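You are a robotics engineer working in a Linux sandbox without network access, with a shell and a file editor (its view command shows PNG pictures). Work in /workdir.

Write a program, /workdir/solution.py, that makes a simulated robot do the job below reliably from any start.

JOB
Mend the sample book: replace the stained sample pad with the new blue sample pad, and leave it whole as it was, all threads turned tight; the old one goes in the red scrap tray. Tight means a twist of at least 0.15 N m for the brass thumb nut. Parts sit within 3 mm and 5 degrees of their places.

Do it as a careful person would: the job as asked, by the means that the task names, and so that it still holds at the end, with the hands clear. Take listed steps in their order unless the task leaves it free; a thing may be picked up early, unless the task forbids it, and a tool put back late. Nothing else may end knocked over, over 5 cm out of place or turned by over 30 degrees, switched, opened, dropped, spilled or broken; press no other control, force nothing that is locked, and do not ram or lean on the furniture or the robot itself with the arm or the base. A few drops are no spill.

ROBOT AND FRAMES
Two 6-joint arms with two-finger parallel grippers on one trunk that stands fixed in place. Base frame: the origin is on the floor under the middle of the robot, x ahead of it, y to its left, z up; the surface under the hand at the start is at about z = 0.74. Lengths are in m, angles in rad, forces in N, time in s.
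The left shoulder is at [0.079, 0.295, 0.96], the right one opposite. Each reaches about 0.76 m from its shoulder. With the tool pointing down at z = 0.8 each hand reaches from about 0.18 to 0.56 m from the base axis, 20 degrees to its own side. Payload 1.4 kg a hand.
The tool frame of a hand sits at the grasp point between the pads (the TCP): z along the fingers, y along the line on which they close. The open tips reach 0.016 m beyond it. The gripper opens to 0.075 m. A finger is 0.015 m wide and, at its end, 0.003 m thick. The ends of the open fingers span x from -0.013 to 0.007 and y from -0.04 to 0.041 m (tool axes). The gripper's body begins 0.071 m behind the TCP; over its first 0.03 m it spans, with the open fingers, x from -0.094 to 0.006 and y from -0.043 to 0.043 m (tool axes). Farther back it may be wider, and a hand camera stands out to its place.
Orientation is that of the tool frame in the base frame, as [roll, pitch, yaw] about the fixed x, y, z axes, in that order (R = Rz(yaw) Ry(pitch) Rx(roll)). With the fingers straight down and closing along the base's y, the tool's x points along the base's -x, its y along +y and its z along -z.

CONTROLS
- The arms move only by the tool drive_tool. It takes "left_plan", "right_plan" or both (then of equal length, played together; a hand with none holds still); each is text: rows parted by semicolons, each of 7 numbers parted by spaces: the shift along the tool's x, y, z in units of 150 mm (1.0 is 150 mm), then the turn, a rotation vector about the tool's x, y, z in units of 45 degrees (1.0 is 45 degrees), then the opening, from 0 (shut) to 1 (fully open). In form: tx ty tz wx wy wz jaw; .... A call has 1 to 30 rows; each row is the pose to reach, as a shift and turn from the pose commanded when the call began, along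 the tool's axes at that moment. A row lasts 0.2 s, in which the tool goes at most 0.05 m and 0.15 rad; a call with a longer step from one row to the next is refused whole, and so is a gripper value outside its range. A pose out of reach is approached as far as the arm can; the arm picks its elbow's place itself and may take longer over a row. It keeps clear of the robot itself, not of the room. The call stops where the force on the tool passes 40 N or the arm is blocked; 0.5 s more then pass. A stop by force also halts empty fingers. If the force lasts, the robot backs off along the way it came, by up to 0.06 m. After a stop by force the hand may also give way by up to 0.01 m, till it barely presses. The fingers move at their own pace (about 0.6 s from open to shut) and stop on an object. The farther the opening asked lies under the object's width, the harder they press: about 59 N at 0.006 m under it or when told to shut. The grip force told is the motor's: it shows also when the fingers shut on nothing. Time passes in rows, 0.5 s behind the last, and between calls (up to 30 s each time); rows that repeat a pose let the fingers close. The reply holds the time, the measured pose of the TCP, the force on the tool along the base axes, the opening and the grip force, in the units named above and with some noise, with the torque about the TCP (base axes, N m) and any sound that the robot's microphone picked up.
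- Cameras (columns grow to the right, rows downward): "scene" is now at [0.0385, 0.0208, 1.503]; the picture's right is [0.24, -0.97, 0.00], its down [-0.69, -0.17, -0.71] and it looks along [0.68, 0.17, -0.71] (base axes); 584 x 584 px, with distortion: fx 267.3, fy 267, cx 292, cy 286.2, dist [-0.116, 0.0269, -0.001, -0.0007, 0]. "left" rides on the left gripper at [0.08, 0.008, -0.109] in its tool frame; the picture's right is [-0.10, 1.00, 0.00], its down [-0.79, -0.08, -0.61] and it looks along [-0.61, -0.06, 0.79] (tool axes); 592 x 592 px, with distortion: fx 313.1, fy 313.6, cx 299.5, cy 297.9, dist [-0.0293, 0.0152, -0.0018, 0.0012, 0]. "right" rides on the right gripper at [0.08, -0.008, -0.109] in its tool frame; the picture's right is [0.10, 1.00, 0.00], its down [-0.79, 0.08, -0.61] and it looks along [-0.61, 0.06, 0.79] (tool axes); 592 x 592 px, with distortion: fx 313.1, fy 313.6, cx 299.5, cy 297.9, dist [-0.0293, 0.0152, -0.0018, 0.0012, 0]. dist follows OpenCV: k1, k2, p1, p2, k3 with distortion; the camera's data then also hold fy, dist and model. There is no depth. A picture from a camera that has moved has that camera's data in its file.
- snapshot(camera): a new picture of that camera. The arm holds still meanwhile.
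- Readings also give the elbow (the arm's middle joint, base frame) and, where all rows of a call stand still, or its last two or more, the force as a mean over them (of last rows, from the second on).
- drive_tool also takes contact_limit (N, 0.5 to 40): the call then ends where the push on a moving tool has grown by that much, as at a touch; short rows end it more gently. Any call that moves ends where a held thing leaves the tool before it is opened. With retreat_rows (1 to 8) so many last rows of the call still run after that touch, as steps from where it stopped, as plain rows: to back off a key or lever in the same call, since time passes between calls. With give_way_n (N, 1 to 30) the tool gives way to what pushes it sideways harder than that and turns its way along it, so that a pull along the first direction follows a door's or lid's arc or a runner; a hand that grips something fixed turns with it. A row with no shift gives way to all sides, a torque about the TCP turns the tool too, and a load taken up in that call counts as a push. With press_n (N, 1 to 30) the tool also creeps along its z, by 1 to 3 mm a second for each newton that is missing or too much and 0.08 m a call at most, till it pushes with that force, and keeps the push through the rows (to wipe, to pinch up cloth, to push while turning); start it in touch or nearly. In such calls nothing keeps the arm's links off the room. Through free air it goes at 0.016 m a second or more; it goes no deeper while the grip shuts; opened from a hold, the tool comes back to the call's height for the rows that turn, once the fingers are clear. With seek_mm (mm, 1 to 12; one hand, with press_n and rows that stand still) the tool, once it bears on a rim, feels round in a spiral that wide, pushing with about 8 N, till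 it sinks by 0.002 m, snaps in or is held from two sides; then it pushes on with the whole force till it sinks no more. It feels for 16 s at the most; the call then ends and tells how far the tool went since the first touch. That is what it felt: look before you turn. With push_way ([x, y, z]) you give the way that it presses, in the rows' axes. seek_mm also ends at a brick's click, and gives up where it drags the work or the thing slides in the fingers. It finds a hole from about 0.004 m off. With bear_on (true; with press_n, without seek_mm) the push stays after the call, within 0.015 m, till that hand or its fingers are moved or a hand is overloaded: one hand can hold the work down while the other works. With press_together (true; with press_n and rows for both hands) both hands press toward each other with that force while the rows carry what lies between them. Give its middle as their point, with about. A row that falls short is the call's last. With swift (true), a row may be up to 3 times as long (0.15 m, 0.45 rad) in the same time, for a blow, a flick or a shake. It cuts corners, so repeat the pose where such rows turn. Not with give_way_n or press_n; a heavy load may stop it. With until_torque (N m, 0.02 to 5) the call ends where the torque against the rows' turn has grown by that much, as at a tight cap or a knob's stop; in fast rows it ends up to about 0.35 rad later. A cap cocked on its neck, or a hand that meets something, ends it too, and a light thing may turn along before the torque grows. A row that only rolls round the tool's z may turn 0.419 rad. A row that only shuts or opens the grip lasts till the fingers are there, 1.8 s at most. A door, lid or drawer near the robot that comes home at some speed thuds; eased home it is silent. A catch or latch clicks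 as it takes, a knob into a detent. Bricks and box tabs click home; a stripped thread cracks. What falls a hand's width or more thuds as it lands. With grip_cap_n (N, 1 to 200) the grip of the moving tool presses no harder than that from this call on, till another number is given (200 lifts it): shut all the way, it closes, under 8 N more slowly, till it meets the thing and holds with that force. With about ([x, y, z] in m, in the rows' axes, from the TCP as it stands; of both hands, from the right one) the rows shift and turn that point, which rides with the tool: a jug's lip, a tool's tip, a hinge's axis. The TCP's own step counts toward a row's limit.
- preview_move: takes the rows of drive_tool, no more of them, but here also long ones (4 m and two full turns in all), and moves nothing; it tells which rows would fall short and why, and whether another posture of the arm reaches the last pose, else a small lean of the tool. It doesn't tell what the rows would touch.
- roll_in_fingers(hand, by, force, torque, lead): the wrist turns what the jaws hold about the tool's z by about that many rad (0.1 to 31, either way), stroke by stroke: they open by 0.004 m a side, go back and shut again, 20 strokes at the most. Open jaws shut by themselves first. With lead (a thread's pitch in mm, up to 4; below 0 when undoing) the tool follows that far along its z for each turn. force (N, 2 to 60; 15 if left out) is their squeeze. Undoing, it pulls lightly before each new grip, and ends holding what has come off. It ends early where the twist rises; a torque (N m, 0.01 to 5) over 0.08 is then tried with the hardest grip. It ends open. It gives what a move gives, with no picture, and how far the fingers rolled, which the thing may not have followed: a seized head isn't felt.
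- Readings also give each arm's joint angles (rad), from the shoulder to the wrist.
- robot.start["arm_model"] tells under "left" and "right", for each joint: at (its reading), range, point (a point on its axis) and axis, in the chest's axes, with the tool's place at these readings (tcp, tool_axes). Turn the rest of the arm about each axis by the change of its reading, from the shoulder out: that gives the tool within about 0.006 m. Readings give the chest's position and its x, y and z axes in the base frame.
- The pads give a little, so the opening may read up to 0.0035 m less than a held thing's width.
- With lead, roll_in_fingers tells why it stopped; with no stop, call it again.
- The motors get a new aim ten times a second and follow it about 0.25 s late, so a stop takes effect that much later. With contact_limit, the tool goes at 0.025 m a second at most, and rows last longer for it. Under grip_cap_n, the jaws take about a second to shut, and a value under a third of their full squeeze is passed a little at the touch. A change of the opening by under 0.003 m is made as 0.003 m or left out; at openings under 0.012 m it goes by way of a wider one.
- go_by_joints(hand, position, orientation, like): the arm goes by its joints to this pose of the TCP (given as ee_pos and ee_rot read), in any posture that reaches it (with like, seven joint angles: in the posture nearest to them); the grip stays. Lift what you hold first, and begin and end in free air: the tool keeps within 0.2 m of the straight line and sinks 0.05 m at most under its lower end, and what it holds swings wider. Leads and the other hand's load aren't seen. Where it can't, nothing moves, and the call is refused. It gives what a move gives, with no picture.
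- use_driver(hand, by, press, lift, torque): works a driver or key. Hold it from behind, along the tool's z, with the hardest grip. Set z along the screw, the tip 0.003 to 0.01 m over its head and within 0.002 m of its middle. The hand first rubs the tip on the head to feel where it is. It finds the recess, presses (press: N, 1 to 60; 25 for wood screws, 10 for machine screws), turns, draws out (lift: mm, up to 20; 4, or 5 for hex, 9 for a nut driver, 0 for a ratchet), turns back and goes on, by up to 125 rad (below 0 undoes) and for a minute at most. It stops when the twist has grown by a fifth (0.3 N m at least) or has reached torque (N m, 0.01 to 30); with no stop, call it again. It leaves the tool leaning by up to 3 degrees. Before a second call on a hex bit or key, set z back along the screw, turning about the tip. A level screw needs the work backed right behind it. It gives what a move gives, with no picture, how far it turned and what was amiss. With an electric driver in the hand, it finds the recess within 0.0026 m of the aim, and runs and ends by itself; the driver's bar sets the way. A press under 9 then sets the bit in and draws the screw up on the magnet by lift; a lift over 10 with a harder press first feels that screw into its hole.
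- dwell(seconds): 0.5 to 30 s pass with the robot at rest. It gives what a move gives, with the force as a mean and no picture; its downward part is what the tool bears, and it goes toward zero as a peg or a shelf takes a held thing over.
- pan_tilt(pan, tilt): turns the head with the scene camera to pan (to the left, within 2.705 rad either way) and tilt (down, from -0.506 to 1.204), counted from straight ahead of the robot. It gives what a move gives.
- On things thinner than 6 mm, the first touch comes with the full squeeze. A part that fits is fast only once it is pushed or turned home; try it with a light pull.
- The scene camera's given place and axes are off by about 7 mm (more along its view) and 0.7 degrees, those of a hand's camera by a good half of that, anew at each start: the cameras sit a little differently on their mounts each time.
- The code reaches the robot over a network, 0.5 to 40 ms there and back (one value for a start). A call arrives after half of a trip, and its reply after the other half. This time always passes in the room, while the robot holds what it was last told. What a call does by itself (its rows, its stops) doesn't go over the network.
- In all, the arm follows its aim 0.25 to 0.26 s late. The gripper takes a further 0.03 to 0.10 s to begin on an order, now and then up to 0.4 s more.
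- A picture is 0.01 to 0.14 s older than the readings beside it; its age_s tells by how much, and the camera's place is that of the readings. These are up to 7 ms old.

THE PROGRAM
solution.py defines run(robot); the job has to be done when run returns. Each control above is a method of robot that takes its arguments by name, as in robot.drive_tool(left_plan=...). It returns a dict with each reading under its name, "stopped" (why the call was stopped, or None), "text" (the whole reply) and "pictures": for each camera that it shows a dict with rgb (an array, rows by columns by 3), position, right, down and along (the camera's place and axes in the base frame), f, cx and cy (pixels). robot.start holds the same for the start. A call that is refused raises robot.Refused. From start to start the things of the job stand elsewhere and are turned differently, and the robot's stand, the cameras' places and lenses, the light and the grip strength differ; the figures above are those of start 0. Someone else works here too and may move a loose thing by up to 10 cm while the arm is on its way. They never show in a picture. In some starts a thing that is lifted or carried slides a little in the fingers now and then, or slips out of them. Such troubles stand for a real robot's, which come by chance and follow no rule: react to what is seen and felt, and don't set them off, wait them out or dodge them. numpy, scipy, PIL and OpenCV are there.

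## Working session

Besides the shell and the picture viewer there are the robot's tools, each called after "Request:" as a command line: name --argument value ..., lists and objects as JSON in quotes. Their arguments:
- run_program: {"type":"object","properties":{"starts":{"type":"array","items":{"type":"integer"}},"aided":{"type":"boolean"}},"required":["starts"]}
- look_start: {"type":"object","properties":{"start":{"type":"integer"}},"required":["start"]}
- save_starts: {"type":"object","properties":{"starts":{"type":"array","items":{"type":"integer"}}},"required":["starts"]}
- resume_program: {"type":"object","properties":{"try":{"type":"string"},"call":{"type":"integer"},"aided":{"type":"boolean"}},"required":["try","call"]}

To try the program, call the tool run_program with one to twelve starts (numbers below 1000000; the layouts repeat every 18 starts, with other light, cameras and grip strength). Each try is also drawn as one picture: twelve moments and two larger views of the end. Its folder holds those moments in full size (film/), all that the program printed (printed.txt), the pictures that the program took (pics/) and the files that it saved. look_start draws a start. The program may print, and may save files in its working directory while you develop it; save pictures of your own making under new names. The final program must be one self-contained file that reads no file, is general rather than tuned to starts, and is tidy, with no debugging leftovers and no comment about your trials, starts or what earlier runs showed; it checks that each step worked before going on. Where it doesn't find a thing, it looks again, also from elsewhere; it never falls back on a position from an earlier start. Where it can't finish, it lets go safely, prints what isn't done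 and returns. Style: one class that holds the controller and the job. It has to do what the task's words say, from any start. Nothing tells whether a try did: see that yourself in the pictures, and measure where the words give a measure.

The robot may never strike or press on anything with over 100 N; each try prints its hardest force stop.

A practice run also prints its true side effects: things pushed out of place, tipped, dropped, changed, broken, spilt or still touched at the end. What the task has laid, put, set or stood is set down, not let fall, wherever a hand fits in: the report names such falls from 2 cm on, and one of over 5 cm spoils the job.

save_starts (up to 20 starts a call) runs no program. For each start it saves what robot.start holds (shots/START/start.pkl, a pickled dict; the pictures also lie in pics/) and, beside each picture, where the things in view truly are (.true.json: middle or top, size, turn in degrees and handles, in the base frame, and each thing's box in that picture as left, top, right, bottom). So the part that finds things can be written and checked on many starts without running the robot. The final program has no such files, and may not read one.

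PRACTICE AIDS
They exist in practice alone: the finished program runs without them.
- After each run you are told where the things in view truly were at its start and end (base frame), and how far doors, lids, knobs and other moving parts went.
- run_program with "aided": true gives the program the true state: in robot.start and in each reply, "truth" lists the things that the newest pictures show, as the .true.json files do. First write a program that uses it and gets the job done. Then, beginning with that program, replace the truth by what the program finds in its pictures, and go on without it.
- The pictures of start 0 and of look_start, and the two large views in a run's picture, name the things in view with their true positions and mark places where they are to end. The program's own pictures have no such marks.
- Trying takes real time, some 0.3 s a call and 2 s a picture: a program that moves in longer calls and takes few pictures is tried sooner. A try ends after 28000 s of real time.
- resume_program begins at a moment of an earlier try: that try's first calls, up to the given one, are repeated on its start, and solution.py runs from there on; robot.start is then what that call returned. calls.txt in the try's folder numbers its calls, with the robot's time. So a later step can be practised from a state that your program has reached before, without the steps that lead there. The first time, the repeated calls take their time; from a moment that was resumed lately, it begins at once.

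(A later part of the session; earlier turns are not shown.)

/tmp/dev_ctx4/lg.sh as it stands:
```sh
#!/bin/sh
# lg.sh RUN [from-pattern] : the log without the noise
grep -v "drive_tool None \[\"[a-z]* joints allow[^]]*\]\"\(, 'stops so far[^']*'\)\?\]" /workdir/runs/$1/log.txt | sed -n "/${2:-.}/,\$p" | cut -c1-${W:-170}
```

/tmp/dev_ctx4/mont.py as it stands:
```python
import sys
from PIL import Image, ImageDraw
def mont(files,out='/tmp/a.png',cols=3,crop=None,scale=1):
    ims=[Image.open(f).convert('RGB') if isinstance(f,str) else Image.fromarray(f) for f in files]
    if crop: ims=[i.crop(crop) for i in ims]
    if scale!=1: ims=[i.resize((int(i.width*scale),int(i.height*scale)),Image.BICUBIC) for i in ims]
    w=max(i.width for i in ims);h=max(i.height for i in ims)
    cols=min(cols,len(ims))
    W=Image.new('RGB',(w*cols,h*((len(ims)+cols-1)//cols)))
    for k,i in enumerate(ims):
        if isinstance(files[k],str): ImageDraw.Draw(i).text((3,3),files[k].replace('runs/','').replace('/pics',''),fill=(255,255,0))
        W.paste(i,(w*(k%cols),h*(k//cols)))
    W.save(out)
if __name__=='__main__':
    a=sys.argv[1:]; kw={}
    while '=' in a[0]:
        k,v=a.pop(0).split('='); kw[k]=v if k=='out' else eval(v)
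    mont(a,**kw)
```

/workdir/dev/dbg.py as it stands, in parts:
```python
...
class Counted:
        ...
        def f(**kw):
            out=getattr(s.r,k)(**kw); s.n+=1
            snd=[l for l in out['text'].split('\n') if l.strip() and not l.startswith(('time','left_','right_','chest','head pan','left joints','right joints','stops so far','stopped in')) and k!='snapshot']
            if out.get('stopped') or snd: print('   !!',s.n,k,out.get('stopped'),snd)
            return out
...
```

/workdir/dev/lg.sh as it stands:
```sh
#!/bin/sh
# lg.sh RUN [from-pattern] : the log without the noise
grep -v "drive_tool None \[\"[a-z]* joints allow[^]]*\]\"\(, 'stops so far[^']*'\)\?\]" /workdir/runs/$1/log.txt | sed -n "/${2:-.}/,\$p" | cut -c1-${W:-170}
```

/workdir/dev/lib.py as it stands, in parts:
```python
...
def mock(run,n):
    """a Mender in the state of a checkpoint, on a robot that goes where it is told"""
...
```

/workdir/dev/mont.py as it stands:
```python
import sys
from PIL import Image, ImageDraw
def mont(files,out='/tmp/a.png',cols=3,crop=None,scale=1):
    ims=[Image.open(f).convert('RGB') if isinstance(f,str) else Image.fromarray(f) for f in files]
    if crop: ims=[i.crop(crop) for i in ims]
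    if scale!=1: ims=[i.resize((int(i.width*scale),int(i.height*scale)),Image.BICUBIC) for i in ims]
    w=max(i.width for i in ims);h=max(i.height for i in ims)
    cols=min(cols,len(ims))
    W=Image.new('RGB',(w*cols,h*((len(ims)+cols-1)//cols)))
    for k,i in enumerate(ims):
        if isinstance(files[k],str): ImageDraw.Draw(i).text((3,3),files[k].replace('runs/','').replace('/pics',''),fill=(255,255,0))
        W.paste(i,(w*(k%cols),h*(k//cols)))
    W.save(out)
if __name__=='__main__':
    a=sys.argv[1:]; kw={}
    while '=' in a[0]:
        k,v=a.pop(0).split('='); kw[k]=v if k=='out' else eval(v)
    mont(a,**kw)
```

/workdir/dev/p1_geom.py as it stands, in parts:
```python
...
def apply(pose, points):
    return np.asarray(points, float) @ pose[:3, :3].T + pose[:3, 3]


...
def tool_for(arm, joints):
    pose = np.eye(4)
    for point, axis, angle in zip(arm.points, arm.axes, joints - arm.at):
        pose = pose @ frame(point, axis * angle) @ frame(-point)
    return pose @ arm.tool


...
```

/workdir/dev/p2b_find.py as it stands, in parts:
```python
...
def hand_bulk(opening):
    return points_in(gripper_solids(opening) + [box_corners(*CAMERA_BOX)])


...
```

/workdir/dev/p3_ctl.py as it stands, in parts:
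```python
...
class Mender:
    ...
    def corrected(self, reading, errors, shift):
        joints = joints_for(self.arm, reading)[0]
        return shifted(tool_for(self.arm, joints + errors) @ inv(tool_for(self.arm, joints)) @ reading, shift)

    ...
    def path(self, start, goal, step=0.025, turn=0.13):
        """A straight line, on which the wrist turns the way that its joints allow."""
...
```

```bash
cd /workdir; echo 80; sh dev/lg.sh 029_start80 "DROP stained" | head -70 | tail -44; echo 83;  sh dev/lg.sh 029_start83 "CHECKPOINT put_on cover" | grep -v "fit[0-9]\|open t\|> find" | W=250 head -24
```

```text
80
      solid7 truth [([379, -50, 746], -134.0, 0)]
    fit099 pale share 0.59 n 33 at [378.8 -51.9 745.6] 45.4 moved [0.7 0.2 0.1] [-0.7  0.3 -0.1]
    fit100 pale share 0.62 n 35 at [378.4 -53.3 744.5] 45.4 moved [-0.6 -0.6 -0.9] [-1.8  0.4 -0.1]
    fit101 pale share 0.63 n 35 at [377.5 -53.  745.6] 45.2 moved [-1.   0.3  0.2] [-1.2  0.8 -0.4]
    fit102 pale share 0.73 n 41 at [378.8 -51.9 745.6] -134.6 moved [-0.7 -0.2  0.1] [ 0.9 -0.3 -0.1]
    fit103 pale share 0.73 n 41 at [378.4 -53.4 744.6] -134.6 moved [ 0.6  0.6 -0.9] [ 1.8 -0.4 -0.1]
    fit104 pale share 0.77 n 43 at [377.6 -53.  745.6] -134.8 moved [ 1.  -0.3  0.1] [ 1.2 -0.8 -0.4]
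 > pick stained pad 523
    fit105 pale share 0.75 n 42 at [379.  -52.3 745.7] -134.7 moved [-1.5  0.6  0.2] [-0.   0.4  0.1]
    fit106 pale share 0.77 n 35 at [378.5 -52.7 744.6] -134.7 moved [ 0.6 -0.1 -1.2] [ 0.1 -0.1  0. ]
   shut t868 [377.3 -50.7 762.3] e [-1.8  0.7  4.5] 0.0 Fz 1.5 Tz -0.03 o 0.0552 49.7   stain [377, -49, 746] -134 0 | sampl [363, 156, 770] -111 0
    fit107 pale share 0.73 n 24 at [376.7 -50.4 751.8] -134.8 moved [0.1 0.1 0.5] [-0.  -0.1 -0.1]
    fit108 pale share 0.69 n 22 at [377.1 -50.  752.2] -134.8 moved [-0.5  0.1  0.8] [ 0.  -0.4 -0.1]
 > set_down  533
   open t874 [375.9 -50.3 763.4] e [-2.5  3.3  2.1] 0.2 Fz 1.4 Tz -0.05 o 0.0748 0.0   stain [379, -51, 746] -134 0 | sampl [363, 156, 770] -111 0
 > find stained pad 538
    solid stained pad 0.97 [378.6 -53.3 751.3] -135 179
      solid8 truth [([379, -51, 746], -134.0, 0)]
    fit109 pale share 0.60 n 34 at [378.6 -52.9 745.6] 45.2 moved [0.3 0.2 0.3] [-1.   0.1 -0.2]
    fit110 pale share 0.62 n 35 at [378.2 -54.  744.5] 45.3 moved [-0.8 -0.3 -0.8] [-2.2  0.4 -0.1]
    fit111 pale share 0.64 n 36 at [377.8 -53.9 745.9] 45.1 moved [-1.   0.   0.6] [-1.6  0.8 -0.3]
    fit112 pale share 0.73 n 41 at [378.6 -52.9 745.5] -134.8 moved [-0.3 -0.2  0.3] [ 1.2 -0.1 -0.2]
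    fit113 pale share 0.72 n 41 at [378.2 -54.  744.5] -134.7 moved [ 0.8  0.4 -0.8] [ 2.2 -0.4 -0.1]
    fit114 pale share 0.77 n 43 at [377.8 -53.9 745.8] -134.9 moved [ 1.  -0.   0.6] [ 1.7 -0.7 -0.3]
 > pick stained pad 544
    fit115 pale share 0.75 n 42 at [379.1 -53.3 745.3] -134.8 moved [-1.3  0.5 -0.5] [-0.   0.4  0.2]
    fit116 pale share 0.75 n 33 at [378.3 -53.8 744.9] -134.8 moved [ 0.9 -0.2 -0.4] [ 0.1 -0.2 -0. ]
   shut t900 [379.  -53.3 762.2] e [ 1.5 -1.4  4.4] 0.0 Fz 1.3 Tz 0.04 o 0.0552 50.2   stain [379, -51, 746] -134 0 | sampl [363, 156, 770] -111 0
    fit117 pale share 0.70 n 23 at [375.1 -49.9 750.7] -134.9 moved [ 0.3 -0.  -0.4] [-0.   0.4 -0.1]
    fit118 pale share 0.70 n 23 at [375.1 -49.9 750.6] -134.9 moved [ 0.3 -0.  -0.4] [-0.   0.4 -0.1]
 > set_down  554
   open t907 [379.3 -53.9 762.6] e [ 0.6 -0.7  1.4] 0.1 Fz -0.1 Tz 0.01 o 0.075 0.0   stain [379, -51, 746] -134 0 | sampl [363, 156, 770] -111 0
 > find stained pad 559
    solid stained pad 0.98 [379.1 -54.  751.8] 45 179
      solid9 truth [([379, -51, 746], -134.0, 0)]
    fit119 pale share 0.74 n 42 at [379.4 -53.8 745.7] -134.8 moved [-0.4  0.2 -0. ] [ 1.7 -0.   0.1]
    fit120 pale share 0.73 n 41 at [379.  -54.8 744.7] -134.8 moved [ 0.6  0.6 -1. ] [ 2.6 -0.3  0.1]
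    fit121 pale share 0.77 n 43 at [378.3 -54.4 745.7] -134.9 moved [ 0.8 -0.2 -0.1] [ 2.  -0.5 -0. ]
    fit122 pale share 0.61 n 34 at [381.6 -51.7 746.3] 45.2 moved [ 3.5 -0.2  0.5] [-1.7  1.7  0.1]
    fit123 pale share 0.62 n 35 at [379.  -54.8 744.7] 45.2 moved [-0.6 -0.6 -1.1] [-2.5  0.3  0.1]
    fit124 pale share 0.63 n 35 at [378.3 -54.4 745.8] 45.1 moved [-0.9  0.2  0. ] [-1.9  0.5 -0. ]
 > pick stained pad 565
    fit125 pale share 0.75 n 42 at [379.8 -54.  745.8] -134.7 moved [-1.3  0.8  0.1] [-0.1  0.3  0.2]
    fit126 pale share 0.76 n 35 at [379.3 -54.  744.6] -134.8 moved [ 0.4 -0.3 -1.2] [ 0.1 -0.3 -0.1]
83
CHECKPOINT put_on cover 755 t1212
 > pick cover 759
   shut t1237 [362.8 407.9 759.7] e [5.1 4.9 9.6] -0.0 Fz 5.0 Tz -0.01 o 0.057 55.6   front [364, 408, 744] -46 0 | sampl [392, 195, 770] -103 0
DROP cover [334. 216. 801.] book [ -7. -62.  59.]
Setback: the cover slipped out of the fingers.
SETBACK 789 ['mend:1753', 'work:1672', 'put_on:1434', 'peek:1422', 'carry:1867', 'carry:909', 'move:881', 'fake:1865', 'check_load:863']
 > free_hand  790
CHECKPOINT retrieve cover 796 t1256
    solid cover 0.88 [295.6 253.2 752.5] -86 162
      solid12 truth [([296, 255, 751], -86.0, 15)]
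    solid cover 0.69 [295.  252.7 753.5] 94 159
      solid13 truth [([296, 255, 751], -86.0, 15)]
 > pick cover 810
Setback: the cover isn't where it was.
SETBACK 813 ['mend:1753', 'work:1662', 'retrieve:1728', 'pick:1211', 'close_on:1200', 'reach_for:1184', 'track:982']
 > free_hand  814
CHECKPOINT retrieve cover 820 t1306
    solid cover 0.72 [207.8 255.2 745.5] -91 4
      solid14 truth [([209, 257, 744], -91.0, 0)]
   !! 831 drive_tool None ["left hand out of reach, approached as far as the arm can: row 6 (row 6: the arm would meet the robot's body; short by 0.004 m and 0.122 rad)"]
Setback: the left arm stopped short: it was held back.
SETBACK 832 ['mend:1753', 'work:1662', 'retrieve:1717', 'find:1083', 'inspect:1042', 'look_at:1033', 'travel:889', 'move:881', 'drive:1840', 'drive:855']
 > free_hand  833
CHECKPOINT retrieve cover 839 t1342
```

```bash
cd /workdir; for s in 81 84 85 87; do echo == $s; grep -B2 -A1 "^Setback.*stopped short" runs/029_start$s/log.txt | grep "!!\|SETB" | sed "s/'mend:[0-9]*', 'work:[0-9]*', //; s/out of reach, approached as far as the arm can//; s/'move:.*//" | cut -c1-230; done
```

```text
== 81
   !! 1185 drive_tool None ["left hand : row 17 (row 17: the arm would meet the robot's body; short by 0.001 m and 0.087 rad)"]
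SETBACK 1186 ['retrieve:1728', 'pick:1211', 'close_on:1200', 'reach_for:1180', 'travel:889', 
   !! 1201 drive_tool None ["left hand : row 17 (row 17: the arm would meet the robot's body; short by 0.001 m and 0.105 rad)"]
SETBACK 1202 ['retrieve:1728', 'pick:1211', 'close_on:1200', 'reach_for:1180', 'travel:889', 
   !! 1217 drive_tool None ["left hand : row 17 (row 17: the arm would meet the robot's body; short by 0.001 m and 0.087 rad)"]
SETBACK 1218 ['retrieve:1728', 'pick:1211', 'close_on:1200', 'reach_for:1180', 'travel:889', 
== 84
   !! 284 drive_tool stopped in row 1 (left hand): the arm was blocked (hand on something outside); the commanded pose is now the measured one []
SETBACK 285 ['retrieve:1728', 'pick:1211', 'close_on:1200', 'reach_for:1190', 'settle:918', 
== 85
   !! 513 drive_tool stopped in row 1 (left hand): the force on the tool passed its limit at 40 N (the readings are from after the stop); the commanded pose is now the measured one []
SETBACK 514 ['retrieve:1728', 'pick:1211', 'close_on:1201', 'shut_on:1195', 'set_jaws:1833', 'set_jaws:926', 'drive:1840', 'drive:855']
SETBACK 1180 ['retrieve:1730', 'drag_clear:1300', 'bear_down:930', 'drive:1840', 'drive:855']
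SETBACK 1184 ['mend:1751', 'free_hand:1694', 
== 87
   !! 1598 drive_tool None ["left hand : row 3 (row 3: the arm would meet the robot's body; short by 0.005 m and 0.07 rad)"]
SETBACK 1599 ['retrieve:1729', 'set_down:1235', 'carry:1854', 'carry:909', 
   !! 1609 drive_tool None ["left hand : row 2 (row 2: the arm would meet the robot's body; short by 0.003 m and 0.0 rad)"]
SETBACK 1610 ['mend:1751', 'free_hand:1694', 
   !! 1613 drive_tool None ["left hand : row 2 (row 2: the arm would meet the robot's body; short by 0.011 m and 0.0 rad)"]
   !! 1614 drive_tool None ["left hand : row 3 (row 3: the arm would meet the robot's body; short by 0.008 m and 0.052 rad)"]
SETBACK 1615 ['mend:1751', 'free_hand:1695', 'park:934', 'travel:889', 
```

```bash
cd /workdir; f(){ grep -v "fit[0-9]\|open t\|> find\|hole\|SETBACK\|free_hand" | sed 's/ | sampl.*//; s/Fz.* o / o /'; }; echo 88; sh dev/lg.sh 029_start88 "CHECKPOINT scrap" | f | head -24; sh dev/lg.sh 029_start88 "CHECKPOINT start_nut 1" | grep -v "open t\|> find\|hole\|SETBACK\|free_hand" | tail -12;  echo 94; sh dev/lg.sh 029_start94 "CHECKPOINT scrap" | f | head -22
```

```text
88
CHECKPOINT scrap  582 t898
 > calibrate_joints stained pad 586
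calib 6 [-0.02  0.1   1.16  2.85 -2.01 -0.64] [ 0.0169  0.0053  0.0027  0.0152 -0.0092 -0.0142] 6.807675357459755
 > pick stained pad 603
   shut t950 [378.5 -39.2 758.4] e [0.3 1.3 3.5] 0.1  o 0.0552 49.9   stain [378, -39, 746] -45 0
 > set_down scrap tray 613
DROP stained pad [ 612. -161.  786.] book [239. 325.  46.]
Setback: the stained pad slipped out of the fingers.
CHECKPOINT retrieve stained pad 625 t971
    solid stained pad 0.95 [ 565.3 -165.7  765.6] 129 161
      solid8 truth [([564, -164, 767], -50.0, 18)]
    solid stained pad 0.93 [ 566.  -164.2  765.1] 130 160
      solid9 truth [([564, -164, 767], -50.0, 18)]
 > drag_clear stained pad 642
   shut t1020 [ 565.1 -164.   811.6] e [-1.4 -0.6 -3. ] -0.0  o 0.0 38.4   stain [564, -164, 767] -50 18
   drag t1026 [ 578.5 -163.6  785.2] e [-3.4 -0.2 -1.7] -0.1  o 0.0 38.6   stain [572, -163, 764] -55 17
   drag t1028 [ 580.2 -164.6  785.1] e [-17.5  -1.2  -0.1] 0.2  o 0.0 38.5   stain [573, -163, 764] -55 17
   drag t1030 [ 580.3 -166.   784.9] e [-33.1  -2.5  -0.1] 0.3  o 0.0 38.5   stain [573, -164, 764] -56 17
    solid stained pad 0.91 [ 576.7 -165.2  763. ] 124 161
      solid10 truth [([573, -163, 764], -56.0, 17)]
 > drag_clear stained pad 668
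   shut t1060 [ 572.1 -166.1  810.8] e [-0.2 -0.8 -0.9] -0.0  o 0.0 33.6   stain [573, -163, 764] -56 17
   drag t1070 [ 577.3 -163.2  786.6] e [-6.4 -1.8 -0.3] 0.0  o 0.0 34.0   stain [575, -162, 763] -57 17
   drag t1072 [ 587.5 -160.5  772.4] e [-11.5  -3.2 -14.2] 0.0  o 0.0 33.9   stain [578, -160, 750] -60 0
    fit942 book share 0.67 n 55 at [370.2 164.4 740.3] -111.0 moved [ 0.2 -0.1 -0.1] [-0.1 -0.  -0.1]
CHECKPOINT screw_down 0 2652 t3616
    fit943 book share 0.67 n 55 at [370.2 164.3 740.3] -111.0 moved [0.  0.  0.3] [-0.5 -0.1  1. ]
    fit944 book share 0.67 n 55 at [370.2 164.4 740.3] -111.0 moved [ 0. -0.  0.] [-0. -0.  0.]
CHECKPOINT start_nut 1 2655 t3618
    fit945 nut share 0.42 n 8 at [383.2 262.7 740. ] -0.0 moved [ 2.7  0.9 -0. ] [-0.  0. -0.]
    fit946 nut share 0.41 n 8 at [381.2 262.6 740.1] -0.0 moved [ 0.7  0.8 -0. ] [0. 0. 0.]
 > pick second nut 2657
    fit947 nut share 0.31 n 6 at [380.5 260.5 740. ] -0.0 moved [-2.7 -2.2  0. ] [ 0. -0. -0.]
    fit948 nut share 0.11 n 2 at [380.4 260.7 740. ] -0.0 moved [-0.1  0.2 -0. ] [0. 0. 0.]
Setback: the second nut isn't where it was.
Not done: the nuts haven't been tightened
94
CHECKPOINT scrap  610 t1015
 > pick stained pad 614
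   shut t1033 [342.9 -30.5 760.4] e [ 0.1 -1.5  3.2] 0.1  o 0.0552 50.1   stain [343, -28, 746] -90 0
 > set_down scrap tray 623
DROP stained pad [495. -87. 788.] book [217. 202.  46.]
Setback: the stained pad slipped out of the fingers.
CHECKPOINT retrieve stained pad 634 t1053
    solid stained pad 0.88 [460.8 -71.1 752.1] 109 178
      solid12 truth [([461, -69, 746], -71.0, 0)]
CHECKPOINT scrap  644 t1075
 > calibrate_joints stained pad 648
calib 6 [ 0.01  0.12  1.04  3.01  0.94 -0.37] [ 0.0171 -0.0028  0.0014  0.0098 -0.0099 -0.0092] 7.730000412277095
 > pick stained pad 664
   shut t1125 [464.  -85.4 756. ] e [-0.3  0.6  4.2] 0.1  o 0.0552 49.8   stain [460, -69, 746] -71 0
 > set_down scrap tray 673
CHECKPOINT put_on blue pad 688 t1148
 > drag_clear blue pad 695
 > rake blue pad 695
   shut t1172 [656.1 651.7 809.5] e [ 2.  -1.1  4.1] 0.2  o 0.0 33.0   blue  [673, 596, 758] 151 0
 > pick blue pad 707
   shut t1200 [612.3 589.3 775.8] e [6.3 3.2 7.7] 0.1  o 0.0552 50.6   blue  [652, 587, 758] -179 0
 > set_down  724
```

```bash
cd /workdir; f(){ grep -v "fit[0-9]\|open t\|> find\|hole\|free_hand" | sed 's/ | sampl.*//; s/out of reach, approached as far as the arm can//'; }; W=220 sh dev/lg.sh 029_start94 "CHECKPOINT start_nut 1" | f | head -40
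```

```text
CHECKPOINT start_nut 1 1102 t1831
 > pick second nut 1104
   shut t1841 [334.  366.6 758. ] e [-1.2  0.2  1.1] -0.2 Fz 0.0 Tz -0.06 o 0.0234 50.4   brass [335, 367, 747] -160 0
 > set_down book 1115
DROP second nut [406. 203. 827.] book [-9.  1. 86.]
Setback: the second nut slipped out of the fingers.
SETBACK 1118 ['mend:1753', 'work:1677', 'start_nut:1562', 'set_down:1235', 'carry:1867', 'carry:909', 'move:881', 'fake:1865', 'check_load:863']
CHECKPOINT retrieve second nut 1125 t1858
    solid second nut 0.86 [382.5 253.1 752.9] -49 130
      solid20 truth [([438, 233, 799], 142.0, 0), ([383, 254, 747], 123.0, 0)]
    solid second nut 0.89 [382.4 253.3 748.1] -7 8
      solid21 truth [([438, 233, 799], 142.0, 0), ([383, 254, 747], 123.0, 0)]
CHECKPOINT screw_down 0 1142 t1901
CHECKPOINT start_nut 1 1145 t1903
 > drag_clear second nut 1147
   shut t1911 [392.4 251.  805. ] e [13.8 -2.7 10.5] -0.0 Fz 3.4 Tz 0.07 o 0.0 35.2   brass [382, 254, 747] 123 0
   drag t1918 [367.7 259.5 771. ] e [ 4.3 -3.5  0.4] 0.1 Fz -2.4 Tz 0.04 o 0.0 35.0   brass [381, 255, 748] 124 12
   drag t1920 [339.3 270.5 763.6] e [-10.4  -0.3  -7.4] 0.3 Fz -1.0 Tz -0.01 o 0.0 35.3   brass [383, 254, 747] 126 0
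   drag t1922 [325.5 277.9 758. ] e [-10.6  -0.9  -5.6] 0.3 Fz 2.2 Tz -0.01 o 0.0 34.7   brass [383, 254, 747] 126 0
 > drag_clear second nut 1167
   shut t1937 [387.4 249.8 800.5] e [ 8.6 -3.2  6. ] -0.2 Fz 1.6 Tz -0.01 o 0.0 31.4   brass [383, 254, 747] 126 0
   drag t1946 [366.4 260.4 770.3] e [ 3.6 -3.2 -0.2] -0.1 Fz 4.1 Tz 0.03 o 0.0 31.2   brass [379, 256, 750] 123 30
   drag t1947 [336.7 272.1 762. ] e [-12.4   0.7  -8.3] 0.1 Fz -1.5 Tz -0.01 o 0.0 31.5   brass [383, 254, 747] 127 0
   drag t1949 [329.6 276.9 757.8] e [-5.9 -2.4 -4.3] 0.0 Fz 3.3 Tz 0.09 o 0.0 31.9   brass [383, 254, 747] 127 0
 > drag_clear second nut 1189
   shut t1964 [390.9 249.3 803.4] e [12.  -4.2  8.9] -0.3 Fz 4.0 Tz 0.0 o 0.0 36.8   brass [383, 254, 747] 127 0
   drag t1971 [363.2 261.8 769.7] e [-1.  -1.8 -1. ] 0.2 Fz -1.2 Tz 0.05 o 0.0 36.4   brass [385, 253, 747] 129 2
   drag t1973 [337.9 271.8 761.5] e [-12.6   0.4  -8.1] 0.2 Fz 2.2 Tz 0.09 o 0.0 37.4   brass [385, 253, 747] 129 0
   drag t1975 [331.1 277.3 757.6] e [-5.8 -2.  -4. ] 0.3 Fz 3.4 Tz 0.01 o 0.0 36.8   brass [385, 253, 747] 129 0
 > drag_clear second nut 1209
   shut t1990 [391.7 249.2 803.2] e [11.2 -3.6  8.7] -0.3 Fz 3.4 Tz 0.0 o 0.0 36.9   brass [385, 253, 747] 129 0
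   drag t2000 [356.3 264.4 764.4] e [-5.7 -0.5 -6.2] 0.2 Fz 1.6 Tz 0.03 o 0.0 37.1   brass [386, 253, 747] 130 0
   drag t2002 [339.4 270.5 757.8] e [-9.  -2.3 -6.5] 0.3 Fz 1.5 Tz 0.02 o 0.0 37.4   brass [386, 253, 747] 130 0
   drag t2004 [336.9 273.7 757.8] e [ 2.1 -6.9 -0. ] -0.0 Fz -0.1 Tz 0.11 o 0.0 37.1   brass [386, 253, 747] 130 0
 > drag_clear second nut 1233
   shut t2019 [392.2 249.  803.1] e [11.8 -3.3  8.6] -0.0 Fz 1.6 Tz 0.06 o 0.0 36.3   brass [386, 253, 747] 130 0
   drag t2025 [369.7 257.6 770.2] e [ 3.2 -3.3 -0.2] -0.1 Fz 3.3 Tz 0.02 o 0.0 36.9   brass [382, 255, 750] 129 28
   drag t2027 [342.6 268.  761.6] e [-10.2  -0.8  -8.6] 0.1 Fz -0.6 Tz 0.03 o 0.0 36.9   brass [388, 252, 747] 132 0
   drag t2029 [333.2 273.4 757.7] e [-5.9 -3.3 -3.8] 0.1 Fz 2.4 Tz 0.1 o 0.0 36.6   brass [388, 252, 747] 132 0
 > drag_clear second nut 1252
```

```bash
cd /workdir; sh dev/lg.sh 029_start94 "CHECKPOINT start_nut 1 1145" | sed -n 1,12p | cut -c1-170; grep -o "red s \[[^]]*\]" runs/029_start94/log.txt | uniq -c; ls runs/029_start94/ | grep setback | grep png | tr '\n' ' '; ls runs/029_start94/film; python3 dev/mont.py cols=3 scale=.6 runs/029_start94/v_setback10.png runs/029_start94/v_setback12.png runs/029_start94/v_setback15.png runs/029_start88/v_setback8.png runs/029_start88/v_setback21.png runs/029_start85/v_setback4.png
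```

```text
CHECKPOINT start_nut 1 1145 t1903
 > find second nut 1145
    fit363 nut share 0.54 n 11 at [382.5 253.2 740. ] -0.0 moved [ 0.1 -0.2  0. ] [-0. -0. -0.]
    fit364 nut share 0.54 n 11 at [382.5 253.2 740. ] 48.9 moved [-0.1 -0.2  0. ] [-0.  0. -0.]
 > drag_clear second nut 1147
   shut t1911 [392.4 251.  805. ] e [13.8 -2.7 10.5] -0.0 Fz 3.4 Tz 0.07 o 0.0 35.2   brass [382, 254, 747] 123 0 | sampl [404, 194, 770] -122 0
   drag t1918 [367.7 259.5 771. ] e [ 4.3 -3.5  0.4] 0.1 Fz -2.4 Tz 0.04 o 0.0 35.0   brass [381, 255, 748] 124 12 | sampl [404, 194, 770] -122 0
   drag t1920 [339.3 270.5 763.6] e [-10.4  -0.3  -7.4] 0.3 Fz -1.0 Tz -0.01 o 0.0 35.3   brass [383, 254, 747] 126 0 | sampl [404, 194, 770] -122 0
   drag t1922 [325.5 277.9 758. ] e [-10.6  -0.9  -5.6] 0.3 Fz 2.2 Tz -0.01 o 0.0 34.7   brass [383, 254, 747] 126 0 | sampl [404, 194, 770] -122 0
 > find second nut 1164
   open t1931 [352.3 270.5 818.3] e [ 0.1 -0.1  0. ] 0.1 Fz 0.4 Tz 0.01 o 0.075 0.1   brass [383, 254, 747] 126 0 | sampl [404, 194, 770] -122 0
    fit365 nut share 0.62 n 12 at [382.7 252.4 740. ] -0.0 moved [-1.5 -2.3 -0. ] [-0. -0. -0.]
      1 red s [631, 3, 755]
v_setback0.png v_setback1.png v_setback10.png v_setback11.png v_setback12.png v_setback13.png v_setback14.png v_setback15.png v_setback16.png v_setback17.png v_setback18.png v_setback19.png v_setback2.png v_setback20.png v_setback21.png v_setback3.png v_setback4.png v_setback5.png v_setback6.png v_setback7.png v_setback8.png v_setback9.png 00_0s.png
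01_56s.png
02_129s.png
03_204s.png
04_319s.png
05_511s.png
06_786s.png
07_973s.png
08_1207s.png
09_1493s.png
10_1938s.png
11_2362s.png
```

View /tmp/a.png

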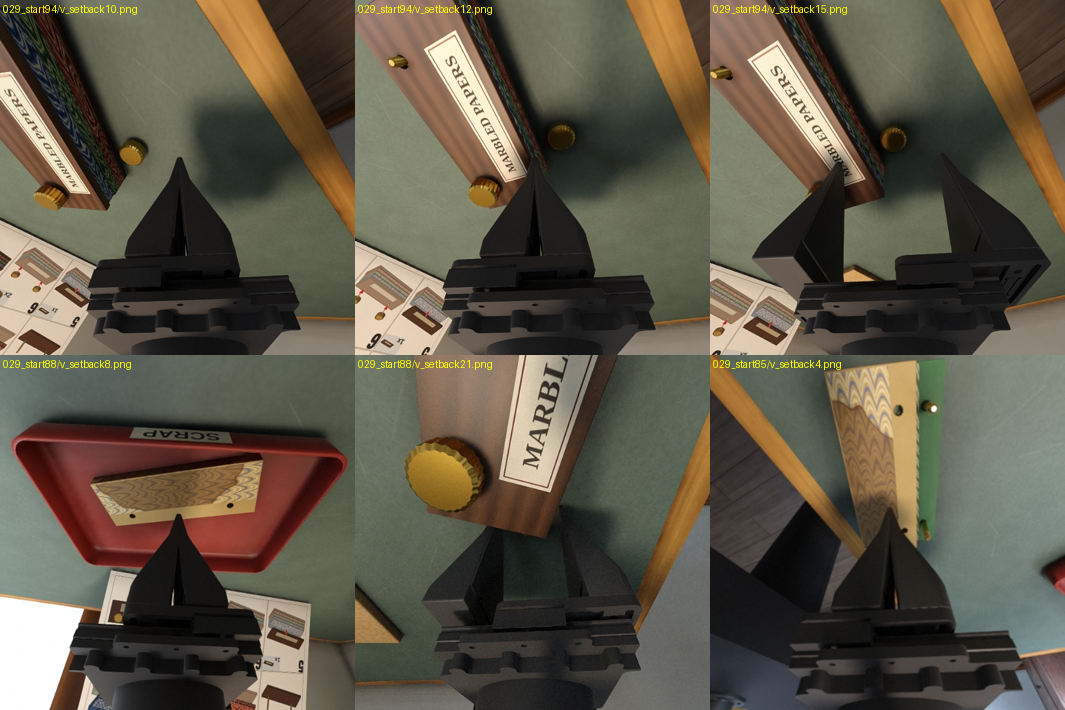

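```bash
cd /workdir; grep -n "tray share\|Setback\|red s\|DROP" runs/029_start94/log.txt | head -14 | cut -c1-200; W=200 sh dev/lg.sh 029_start94 "DROP stained" | grep -v "fit[0-9]\|> find\|hole\|free_hand" | sed 's/ | sampl.*//; s/out of reach, approached as far as the arm can//' | head -24
```

```text
105:DROP second nut [348. 302. 809.] book [-85. -61.  70.]
106:Setback: the second nut slipped out of the fingers.
125:Setback: the left arm stopped short: it was held back.
227:DROP first nut [414. 267. 817.] book [-78. -13.  77.]
228:Setback: the first nut slipped out of the fingers.
262:DROP cover [393. 193. 812.] book [-0. -2. 72.]
263:Setback: the cover slipped out of the fingers.
304:DROP stained pad [366. 183. 813.] book [ 19. -23.  73.]
305:Setback: the stained pad slipped out of the fingers.
339:    fit114 tray share 0.72 n 42 at [638.2   0.5 740.3] -81.1 moved [2.9 7.8 0.3] [-0.1 -0.6 -1.1]
340:    fit115 tray share 0.71 n 42 at [638.2   0.5 740.3] -81.1 moved [ 22.3 -20.    0.3] [-0.1 -0.6 -1.1]
358:DROP stained pad [495. -87. 788.] book [217. 202.  46.]
359:Setback: the stained pad slipped out of the fingers.
394:    fit150 tray share 0.65 n 42 at [636.4   5.4 739.3] -81.1 moved [-7.  11.6 -0.7] [-1.3  0.2 -1.1]
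DROP stained pad [366. 183. 813.] book [ 19. -23.  73.]
Setback: the stained pad slipped out of the fingers.
SETBACK 572 ['mend:1753', 'work:1667', 'take_off:1391', 'lift_off:1407', 'peek:1422', 'carry:1867', 'carry:909', 'move:881', 'fake:1865', 'check_load:863']
   open t949 [365.8 183.2 832.3] e [-0.1  1.4 -2.3] 0.1 Fz 0.7 Tz 0.0 o 0.021 0.1   stain [388, 195, 793] -113 35
   open t957 [292.6 359.  938.6] e [ 0.3 -0.4 -1.4] -0.2 Fz -0.7 Tz 0.02 o 0.075 0.0   brass [334, 369, 747] -158 0
CHECKPOINT retrieve stained pad 580 t958
    solid stained pad 0.94 [387.5 194.1 796.1] 67 144
      solid10 truth [([388, 195, 793], -113.0, 35)]
 > pick stained pad 587
   shut t987 [381.6 197.9 799.9] e [-3.8  0.9 -3. ] 0.1 Fz -0.3 Tz 0.02 o 0.0554 49.6   stain [386, 195, 791] -113 32
 > set_down  597
   open t999 [341.8 -29.3 760.5] e [-0.2  0.5  1.6] -0.1 Fz 1.0 Tz -0.04 o 0.0749 0.0   stain [343, -27, 746] -90 0
    solid stained pad 0.98 [343.2 -30.7 748.2] 90 180
      solid11 truth [([343, -27, 746], -90.0, 0)]
CHECKPOINT scrap  610 t1015
 > pick stained pad 614
   shut t1033 [342.9 -30.5 760.4] e [ 0.1 -1.5  3.2] 0.1 Fz 2.0 Tz 0.08 o 0.0552 50.1   stain [343, -28, 746] -90 0
 > set_down scrap tray 623
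DROP stained pad [495. -87. 788.] book [217. 202.  46.]
Setback: the stained pad slipped out of the fingers.
SETBACK 626 ['mend:1753', 'work:1669', 'scrap:1637', 'set_down:1235', 'carry:1867', 'carry:909', 'move:881', 'fake:1865', 'check_load:863']
   open t1042 [496.4 -86.5 805.6] e [-0.7 -0.3 -0.1] -0.2 Fz -0.2 Tz 0.04 o 0.021 0.1   stain [461, -69, 746] -71 0
   open t1052 [292.8 359.6 938.9] e [ 0.5  0.1 -1.1] 0.2 Fz 0.4 Tz 0.02 o 0.075 0.1   brass [334, 369, 747] -158 0
CHECKPOINT retrieve stained pad 634 t1053
```

```bash
cd /workdir; f(){ grep -v "> find\|hole\|free_hand\|SETB" | sed 's/ | sampl/ B/; s/out of reach, approached as far as the arm can//' | cut -c1-170; }; echo 84; grep -B12 -A3 "!! 284" runs/029_start84/log.txt | f; echo 85; grep -B14 -A4 "!! 513" runs/029_start85/log.txt | f;  grep -B9 -A3 "SETBACK 1180" runs/029_start85/log.txt | f
```

```text
84
 > pick second nut 256
   shut t448 [341.7 353.2 760.4] e [-1.1  0.1  2.2] -0.2 Fz -0.4 Tz -0.05 o 0.0232 54.7   brass [338, 347, 752] -45 90 B [390, 191, 770] -105 0
 > set_down  262
   open t459 [327.8 351.  758.3] e [2.9 2.2 1.2] 0.3 Fz -0.4 Tz 0.01 o 0.044 0.1   brass [333, 353, 747] 31 180 B [390, 191, 770] -105 0
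   open t469 [332.9 374.  808.5] e [0.1 0.9 0.2] 0.1 Fz -0.1 Tz 0.03 o 0.0751 0.0   brass [333, 353, 747] 31 180 B [390, 191, 770] -105 0
    solid second nut 0.96 [332.4 354.3 747.1] -134 177
      solid3 truth [([418, 235, 799], -105.0, 0), ([333, 353, 747], 31.0, 180)]
 > pick second nut 277
   !! 284 drive_tool stopped in row 1 (left hand): the arm was blocked (hand on something outside); the commanded pose is now the measured one []
Setback: the left arm stopped short: stopped in row 1 (left hand): the arm was blocked (hand on something outside); the commanded pose is now the measured one.
85
   open t716 [293.7 359.7 939.7] e [ 1.2  0.2 -0.3] 0.3 Fz -0.9 Tz 0.02 o 0.0749 0.0   brass [330, 347, 747] 163 0 B [366, 155, 770] -112 0
CHECKPOINT retrieve first nut 464 t717
    solid first nut 0.84 [430.3 250.8 754.4] 135 96
      solid4 truth [([430, 251, 752], 145.0, 90), ([330, 347, 747], 163.0, 0)]
 > pick first nut 470
   shut t745 [434.5 256.4 763.9] e [-0.4 -0.6  0.6] 0.1 Fz -0.6 Tz 0.03 o 0.0232 55.0   brass [432, 250, 752] 143 90 B [366, 155, 770] -112 0
 > set_down  479
   open t755 [384.  371.4 763.9] e [ 0.3 -0.9  0.9] 0.3 Fz 0.7 Tz 0.02 o 0.0441 0.0   brass [377, 378, 752] 46 90 B [366, 155, 770] -112 0
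   open t762 [376.9 389.2 817. ] e [-0.9 -0.3 -1.7] 0.1 Fz -0.4 Tz 0.02 o 0.0749 0.0   brass [377, 378, 752] 46 90 B [366, 155, 770] -112 0
    solid first nut 0.89 [377.2 379.4 753.1] 43 93
      solid5 truth [([377, 378, 752], 46.0, 90), ([330, 347, 747], 163.0, 0)]
 > pick first nut 492
   !! 513 drive_tool stopped in row 1 (left hand): the force on the tool passed its limit at 40 N (the readings are from after the stop); the commanded pose is now the me
Setback: the left arm stopped short: stopped in row 1 (left hand): the force on the tool passed its limit at 40 N (the readings are from after the stop); the commanded po
   open t797 [374.8 389.9 766.9] e [-1.2 -1.6  0.6] -0.0 Fz 3.7 Tz 0.33 o 0.0448 0.1   brass [380, 380, 752] 44 90 B [366, 155, 770] -112 0
    fit376 blue share 0.46 n 18 at [663.7 395.4 749.4] 55.3 moved [-1.7  1.  -1.7] [-3.8 -0.  -0.8]
    fit377 blue share 0.51 n 28 at [667.6 395.2 750.5] 55.5 moved [ 0.3 -2.1  0.1] [-4.2 -0.3 -0.6]
    fit378 blue share 0.48 n 27 at [664.7 394.5 750. ] 55.4 moved [-1.9 -0.1 -0.9] [-4.  -0.  -0.7]
    fit379 blue share 0.63 n 25 at [664.  394.8 749.1] -124.5 moved [ 2.  -0.4 -2. ] [ 4.   0.1 -0.6]
    fit380 blue share 0.64 n 35 at [667.7 395.1 750.4] -124.7 moved [-0.3  2.2  0.1] [ 4.1  0.3 -0.8]
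    fit381 blue share 0.67 n 38 at [664.2 394.1 750.3] -124.5 moved [ 2.5  0.  -0.7] [ 3.   0.  -0.7]
 > drag_clear blue pad 1165
   shut t1842 [659.1 393.4 804.5] e [0.8 0.6 2.8] 0.1 Fz 0.9 Tz 0.01 o 0.0 41.0   blue  [666, 394, 755] -124 8 B [365, 156, 770] -112 0
Setback: the left arm stopped short: it was held back.
   open t1853 [664.1 393.  782.8] e [5.1 1.8 5.4] -0.3 Fz 5.4 Tz 0.02 o 0.0205 0.2   blue  [663, 393, 755] -124 9 B [365, 156, 770] -112 0
Setback: the left arm stopped short: it was held back.
```

```bash
cd /workdir; cat > dev/lagv.py <<'E'
import sys; sys.path.insert(0,'/workdir/dev')
from lib import *
run,a,b=sys.argv[1],int(sys.argv[2]),int(sys.argv[3]); st=int(sys.argv[4]) if len(sys.argv)>4 else 1
ck=max(int(f.split('_')[-1][:-4]) for f in glob.glob(f'/workdir/runs/{run}/ck_*.pkl') if int(f.split('_')[-1][:-4])<=a); m=mock(run,ck)
if len(sys.argv)>5: m.arm=getattr(m,sys.argv[5])
for r in [r for r in np.loadtxt(f'/workdir/runs/{run}/lag.txt') if a<=r[0]<=b][::st]:
    h=m.corrected(tool_for(m.arm,r[7:13]),m.arm.errors,m.arm.shift); B=apply(h,hand_bulk(.045)); k=B[hand_bulk(.045)[:,2]<-.03,2].min()
    print(int(r[0]),(h[:3,3]*1e3).round(),'z',h[:3,2].round(2),'yz %.2f'%h[2,1],'low %.0f %.0f'%(B[:,2].min()*1e3,k*1e3),'q',r[7:13].round(2),'lag',((r[7:13]-r[1:7])*100).round(),'F',r[13:16].round())
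E
python3 dev/lagv.py 029_start84 277 285; python3 dev/lagv.py 029_start85 493 514 3; python3 dev/lagv.py 029_start85 1170 1184 2; grep -n "tray share" runs/029_start94/log.txt | cut -c1-100 | tail -n +3; sed -n '392,420p' runs/029_start94/log.txt | grep -v fit | cut -c1-150
```

```text
279 [326. 358. 786.] z [ 0.52 -0.3  -0.8 ] yz -0.01 low 771 774 q [-0.7   0.37  2.76 -0.24  0.98  1.98] lag [ 1. -1.  0. -0.  1. -0.] F [0. 1. 5.]
280 [325. 357. 758.] z [ 0.52 -0.31 -0.79] yz 0.00 low 743 746 q [-0.71  0.56  2.75 -0.41  0.96  1.98] lag [-0. -1.  0.  2. -0. -1.] F [-4.  3. 11.]
281 [325. 358. 758.] z [ 0.53 -0.31 -0.79] yz 0.00 low 743 746 q [-0.71  0.56  2.75 -0.41  0.96  1.98] lag [-0. -2.  0.  2. -0. -1.] F [-3. -3. 11.]
282 [325. 358. 758.] z [ 0.53 -0.31 -0.79] yz 0.00 low 743 746 q [-0.71  0.56  2.75 -0.41  0.96  1.98] lag [-0. -4.  1.  3. -0. -1.] F [-5. -2. 18.]
283 [325. 358. 758.] z [ 0.53 -0.31 -0.79] yz -0.00 low 742 746 q [-0.71  0.56  2.75 -0.42  0.97  1.98] lag [ 0. -5.  1.  4. -0. -0.] F [-6. -4. 22.]
493 [371. 385. 792.] z [ 0.47 -0.45 -0.76] yz -0.00 low 775 775 q [-0.7   0.55  2.36  0.17  0.87  1.62] lag [ 0. -1.  0.  0.  1.  0.] F [-2. -0.  2.]
496 [370. 384. 763.] z [ 0.46 -0.46 -0.76] yz 0.01 low 745 745 q [-0.71  0.67  2.34  0.07  0.87  1.62] lag [ 0. -2.  1.  3.  1. -0.] F [-5. -4.  8.]
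499 [371. 385. 764.] z [ 0.46 -0.47 -0.76] yz 0.02 low 745 745 q [-0.71  0.67  2.33  0.09  0.86  1.62] lag [-0. -4.  1.  5. -0. -0.] F [-6. -6. 15.]
502 [371. 385. 764.] z [ 0.45 -0.47 -0.76] yz 0.03 low 745 745 q [-0.71  0.67  2.32  0.11  0.86  1.62] lag [ 0. -5.  1.  7. -0. -0.] F [-7. -5. 15.]
505 [371. 385. 765.] z [ 0.45 -0.48 -0.75] yz 0.04 low 744 744 q [-0.71  0.68  2.32  0.12  0.85  1.61] lag [-0. -4.  1.  7. -1. -0.] F [-6. -6. 16.]
508 [371. 386. 766.] z [ 0.45 -0.48 -0.75] yz 0.04 low 745 745 q [-0.72  0.68  2.31  0.13  0.85  1.61] lag [-0. -4.  1.  8. -2. -0.] F [-7. -5. 16.]
511 [371. 385. 766.] z [ 0.45 -0.48 -0.75] yz 0.04 low 745 745 q [-0.71  0.68  2.31  0.13  0.85  1.61] lag [-0. -4.  1.  8. -2. -0.] F [-6. -4. 15.]
1170 [660. 393. 780.] z [ 0.43  0.07 -0.9 ] yz 0.44 low 755 792 q [-0.06  1.17  0.92  0.61  1.61 -1.56] lag [ 0. -0. -1.  1.  0.  0.] F [ 0. -0.  1.]
1172 [661. 393. 780.] z [ 0.45  0.07 -0.89] yz 0.46 low 754 790 q [-0.06  1.15  0.96  0.56  1.61 -1.56] lag [ 0. -1. -1. -1.  0.  0.] F [7. 1. 1.]
1174 [660. 392. 779.] z [ 0.46  0.07 -0.88] yz 0.47 low 753 789 q [-0.06  1.14  0.99  0.53  1.61 -1.56] lag [ 0. -0. -1. -2.  0.  0.] F [3. 0. 1.]
1176 [660. 393. 779.] z [ 0.46  0.07 -0.88] yz 0.47 low 753 789 q [-0.07  1.14  1.    0.52  1.61 -1.56] lag [ 0. -1. -2. -2. -0.  0.] F [ 4. -0.  1.]
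1178 [659. 392. 778.] z [ 0.47  0.06 -0.88] yz 0.47 low 752 788 q [-0.07  1.13  1.02  0.51  1.61 -1.56] lag [ 0. -4. -1. -6.  1. -0.] F [7. 1. 1.]
394:    fit150 tray share 0.65 n 42 at [636.4   5.4 739.3] -81.1 moved [-7.  11.6 -0.7] [-1.3  0.2 -
395:    fit151 tray share 0.62 n 40 at [637.2   7.2 737.9] -80.9 moved [-6.8  0.1 -2.3] [-0.7  0.9  
413:    fit165 tray share 0.73 n 22 at [636.3  10.8 739.8] -80.8 moved [-5.4  0.7  0.5] [ 0.5 -0.   
416:    fit166 tray share 0.64 n 40 at [633.3   7.7 739. ] -80.7 moved [-3.9  5.9 -1. ] [-0.9  0.1 -
417:    fit167 tray share 0.60 n 38 at [635.3   9.3 737.5] -80.6 moved [ 1.4 -1.2 -2.3] [-0.2  0.1  
calib 6 [ 0.01  0.12  1.04  3.01  0.94 -0.37] [ 0.0171 -0.0028  0.0014  0.0098 -0.0099 -0.0092] 7.730000412277095
 > find scrap tray 660
 > find stained pad 662
 > pick stained pad 664
   shut t1125 [464.  -85.4 756. ] e [-0.3  0.6  4.2] 0.1 Fz 2.2 Tz -0.01 o 0.0552 49.8   stain [460, -69, 746] -71 0 | sampl [397, 192, 770] -113 0
 > set_down scrap tray 673
   open t1140 [626.1  -3.9 761.8] e [ 0.1 -0.2  1.8] 0.2 Fz -0.8 Tz 0.03 o 0.075 0.0   red s [631, 3, 755] -81 0 | sampl [397, 192, 770] -113 0
 > find scrap tray 683
 > find stained pad 685
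```

```bash
cd /workdir; python3 dev/lagv.py 029_start94 689 1496 | awk '{gsub(/[\[\]]/,""); if($2+0>470 && $3+0<200) print}' | head -5; python3 dev/lagv.py 029_start94 680 689 1 right; python3 dev/mont.py cols=4 scale=.45 runs/029_start94/film/07* runs/029_start94/film/08* runs/029_start94/film/09* runs/029_start94/film/10*; sed -n '416,432p' runs/029_start94/log.txt | cut -c1-150
```

```text
696  515. -137. 1043. z -0.58 -0.32  0.75 yz 0.65 low 892 892 q -0.47  1.31  0.69  0.35  1.61 -1.47 lag  0. -0. -1.  1.  0.  0. F -6. -3.  3.
698  515. -137. 1041. z -0.58 -0.32  0.75 yz 0.65 low 890 890 q -0.47  1.31  0.69  0.34  1.61 -1.47 lag  0. -0. -1.  1.  0.  0. F -3. -2.  0.
699  513. -137. 1012. z -0.57 -0.32  0.76 yz 0.65 low 861 861 q -0.47  1.36  0.72  0.28  1.61 -1.47 lag  0. -1.  0.  1.  0.  0. F -16.  -8.   4.
700  513. -136. 1008. z -0.57 -0.32  0.76 yz 0.65 low 857 857 q -0.47  1.37  0.71  0.28  1.61 -1.47 lag  0. -1.  0.  1.  1.  1. F -4. -3.  1.
701  497. -145. 1005. z -0.58 -0.32  0.75 yz 0.66 low 855 855 q -0.47  1.26  0.94  0.13  1.61 -1.47 lag  0.  1. -2.  0.  0.  0. F  4.  3. -1.
680 [626.   3. 773.] z [ 0.43  0.54 -0.72] yz -0.05 low 756 774 q [-0.44  1.27  0.78  0.39 -1.27  0.41] lag [ 0. -1.  0.  1.  0.  0.] F [-6. -3.  2.]
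681 [626.   3. 774.] z [ 0.43  0.53 -0.73] yz -0.05 low 757 775 q [-0.44  1.26  0.78  0.39 -1.27  0.41] lag [ 0. -0.  0.  0.  0.  0.] F [-9. -4.  1.]
682 [626.   4. 774.] z [ 0.43  0.54 -0.73] yz -0.05 low 757 775 q [-0.44  1.27  0.78  0.39 -1.27  0.41] lag [ 0. -0. -0.  0.  0.  0.] F [ 0. -0. -1.]
683 [625.   3. 803.] z [ 0.43  0.53 -0.73] yz -0.05 low 786 804 q [-0.44  1.22  0.75  0.46 -1.27  0.41] lag [ 0.  0.  1. -1.  0.  0.] F [ 2.  1. -2.]
684 [553. -27. 920.] z [ 0.48  0.24 -0.84] yz -0.01 low 902 942 q [-0.51  0.86  0.9   0.82 -1.59 -0.01] lag [ 0.  1.  1. -1.  0.  1.] F [4. 2. 1.]
686 [597.  -3. 834.] z [ 0.55  0.28 -0.78] yz -0.01 low 818 849 q [-0.51  1.06  0.91  0.51 -1.6  -0.01] lag [ 0. -0. -1.  2.  0.  0.] F [-4. -3.  0.]
688 [597.  -3. 834.] z [ 0.55  0.28 -0.78] yz -0.01 low 818 849 q [-0.51  1.06  0.91  0.51 -1.6  -0.01] lag [ 0. -0. -1.  2.  0.  0.] F [-4. -3. -1.]
    fit166 tray share 0.64 n 40 at [633.3   7.7 739. ] -80.7 moved [-3.9  5.9 -1. ] [-0.9  0.1 -0.7]
    fit167 tray share 0.60 n 38 at [635.3   9.3 737.5] -80.6 moved [ 1.4 -1.2 -2.3] [-0.2  0.1  0.3]
 > find stained pad 685
    fit168 pale share 0.60 n 34 at [645.2  14.6 740.4] -126.1 moved [12.8 -1.   0.4] [ 0.6 -0.1  1.9]
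    fit169 pale share 0.23 n 8 at [590.4 -56.6 742.6] 52.5 moved [-0.2 -0.8  2.6] [-0.3  0.6  4.5]
    fit170 pale share 0.85 n 47 at [637.7   9.7 744.3] -125.9 moved [ 2.1  1.2 -0.1] [ 0.   0.1 -0.1]
    fit171 pale share 0.85 n 47 at [638.    9.8 744.1] -125.9 moved [ 8.2 -3.   3.7] [-0.4  0.2  0.3]
    fit172 pale share 0.85 n 47 at [637.8   9.7 744.2] -125.9 moved [ 8.4 -3.1  3.8] [-0.5  0.2  0.3]
    fit173 pale share 0.44 n 15 at [591.4 -54.8 744. ] -125.9 moved [-2.  -0.4  1.4] [-0.1  0.4  1.6]
    fit174 pale share 0.46 n 16 at [589.9 -56.  744.5] -125.4 moved [-0.1 -0.7  1.8] [-0.9  1.2  2. ]
    fit175 pale share 0.85 n 47 at [637.7   9.7 744.3] -125.9 moved [-0.  0. -0.] [0. 0. 0.]
    fit176 pale share 0.85 n 47 at [637.7   9.7 744.3] -125.9 moved [-0.  0. -0.] [ 0.  0. -0.]
CHECKPOINT put_on blue pad 688 t1148
 > find book 690
    fit177 book share 0.51 n 30 at [397.2 189.7 740.3] -113.3 moved [ 1.9 -0.   0.3] [ 0.   0.  -1.3]
    fit178 book share 0.13 n 9 at [358.4  95.6 740. ] -111.9 moved [-0.3  0.3  0. ] [0.  0.  0.1]
    fit179 book share 0.54 n 32 at [397.1 189.7 740.5] -113.3 moved [ 0.4  3.6 -0.1] [ 0.   0.  -0.4]
```

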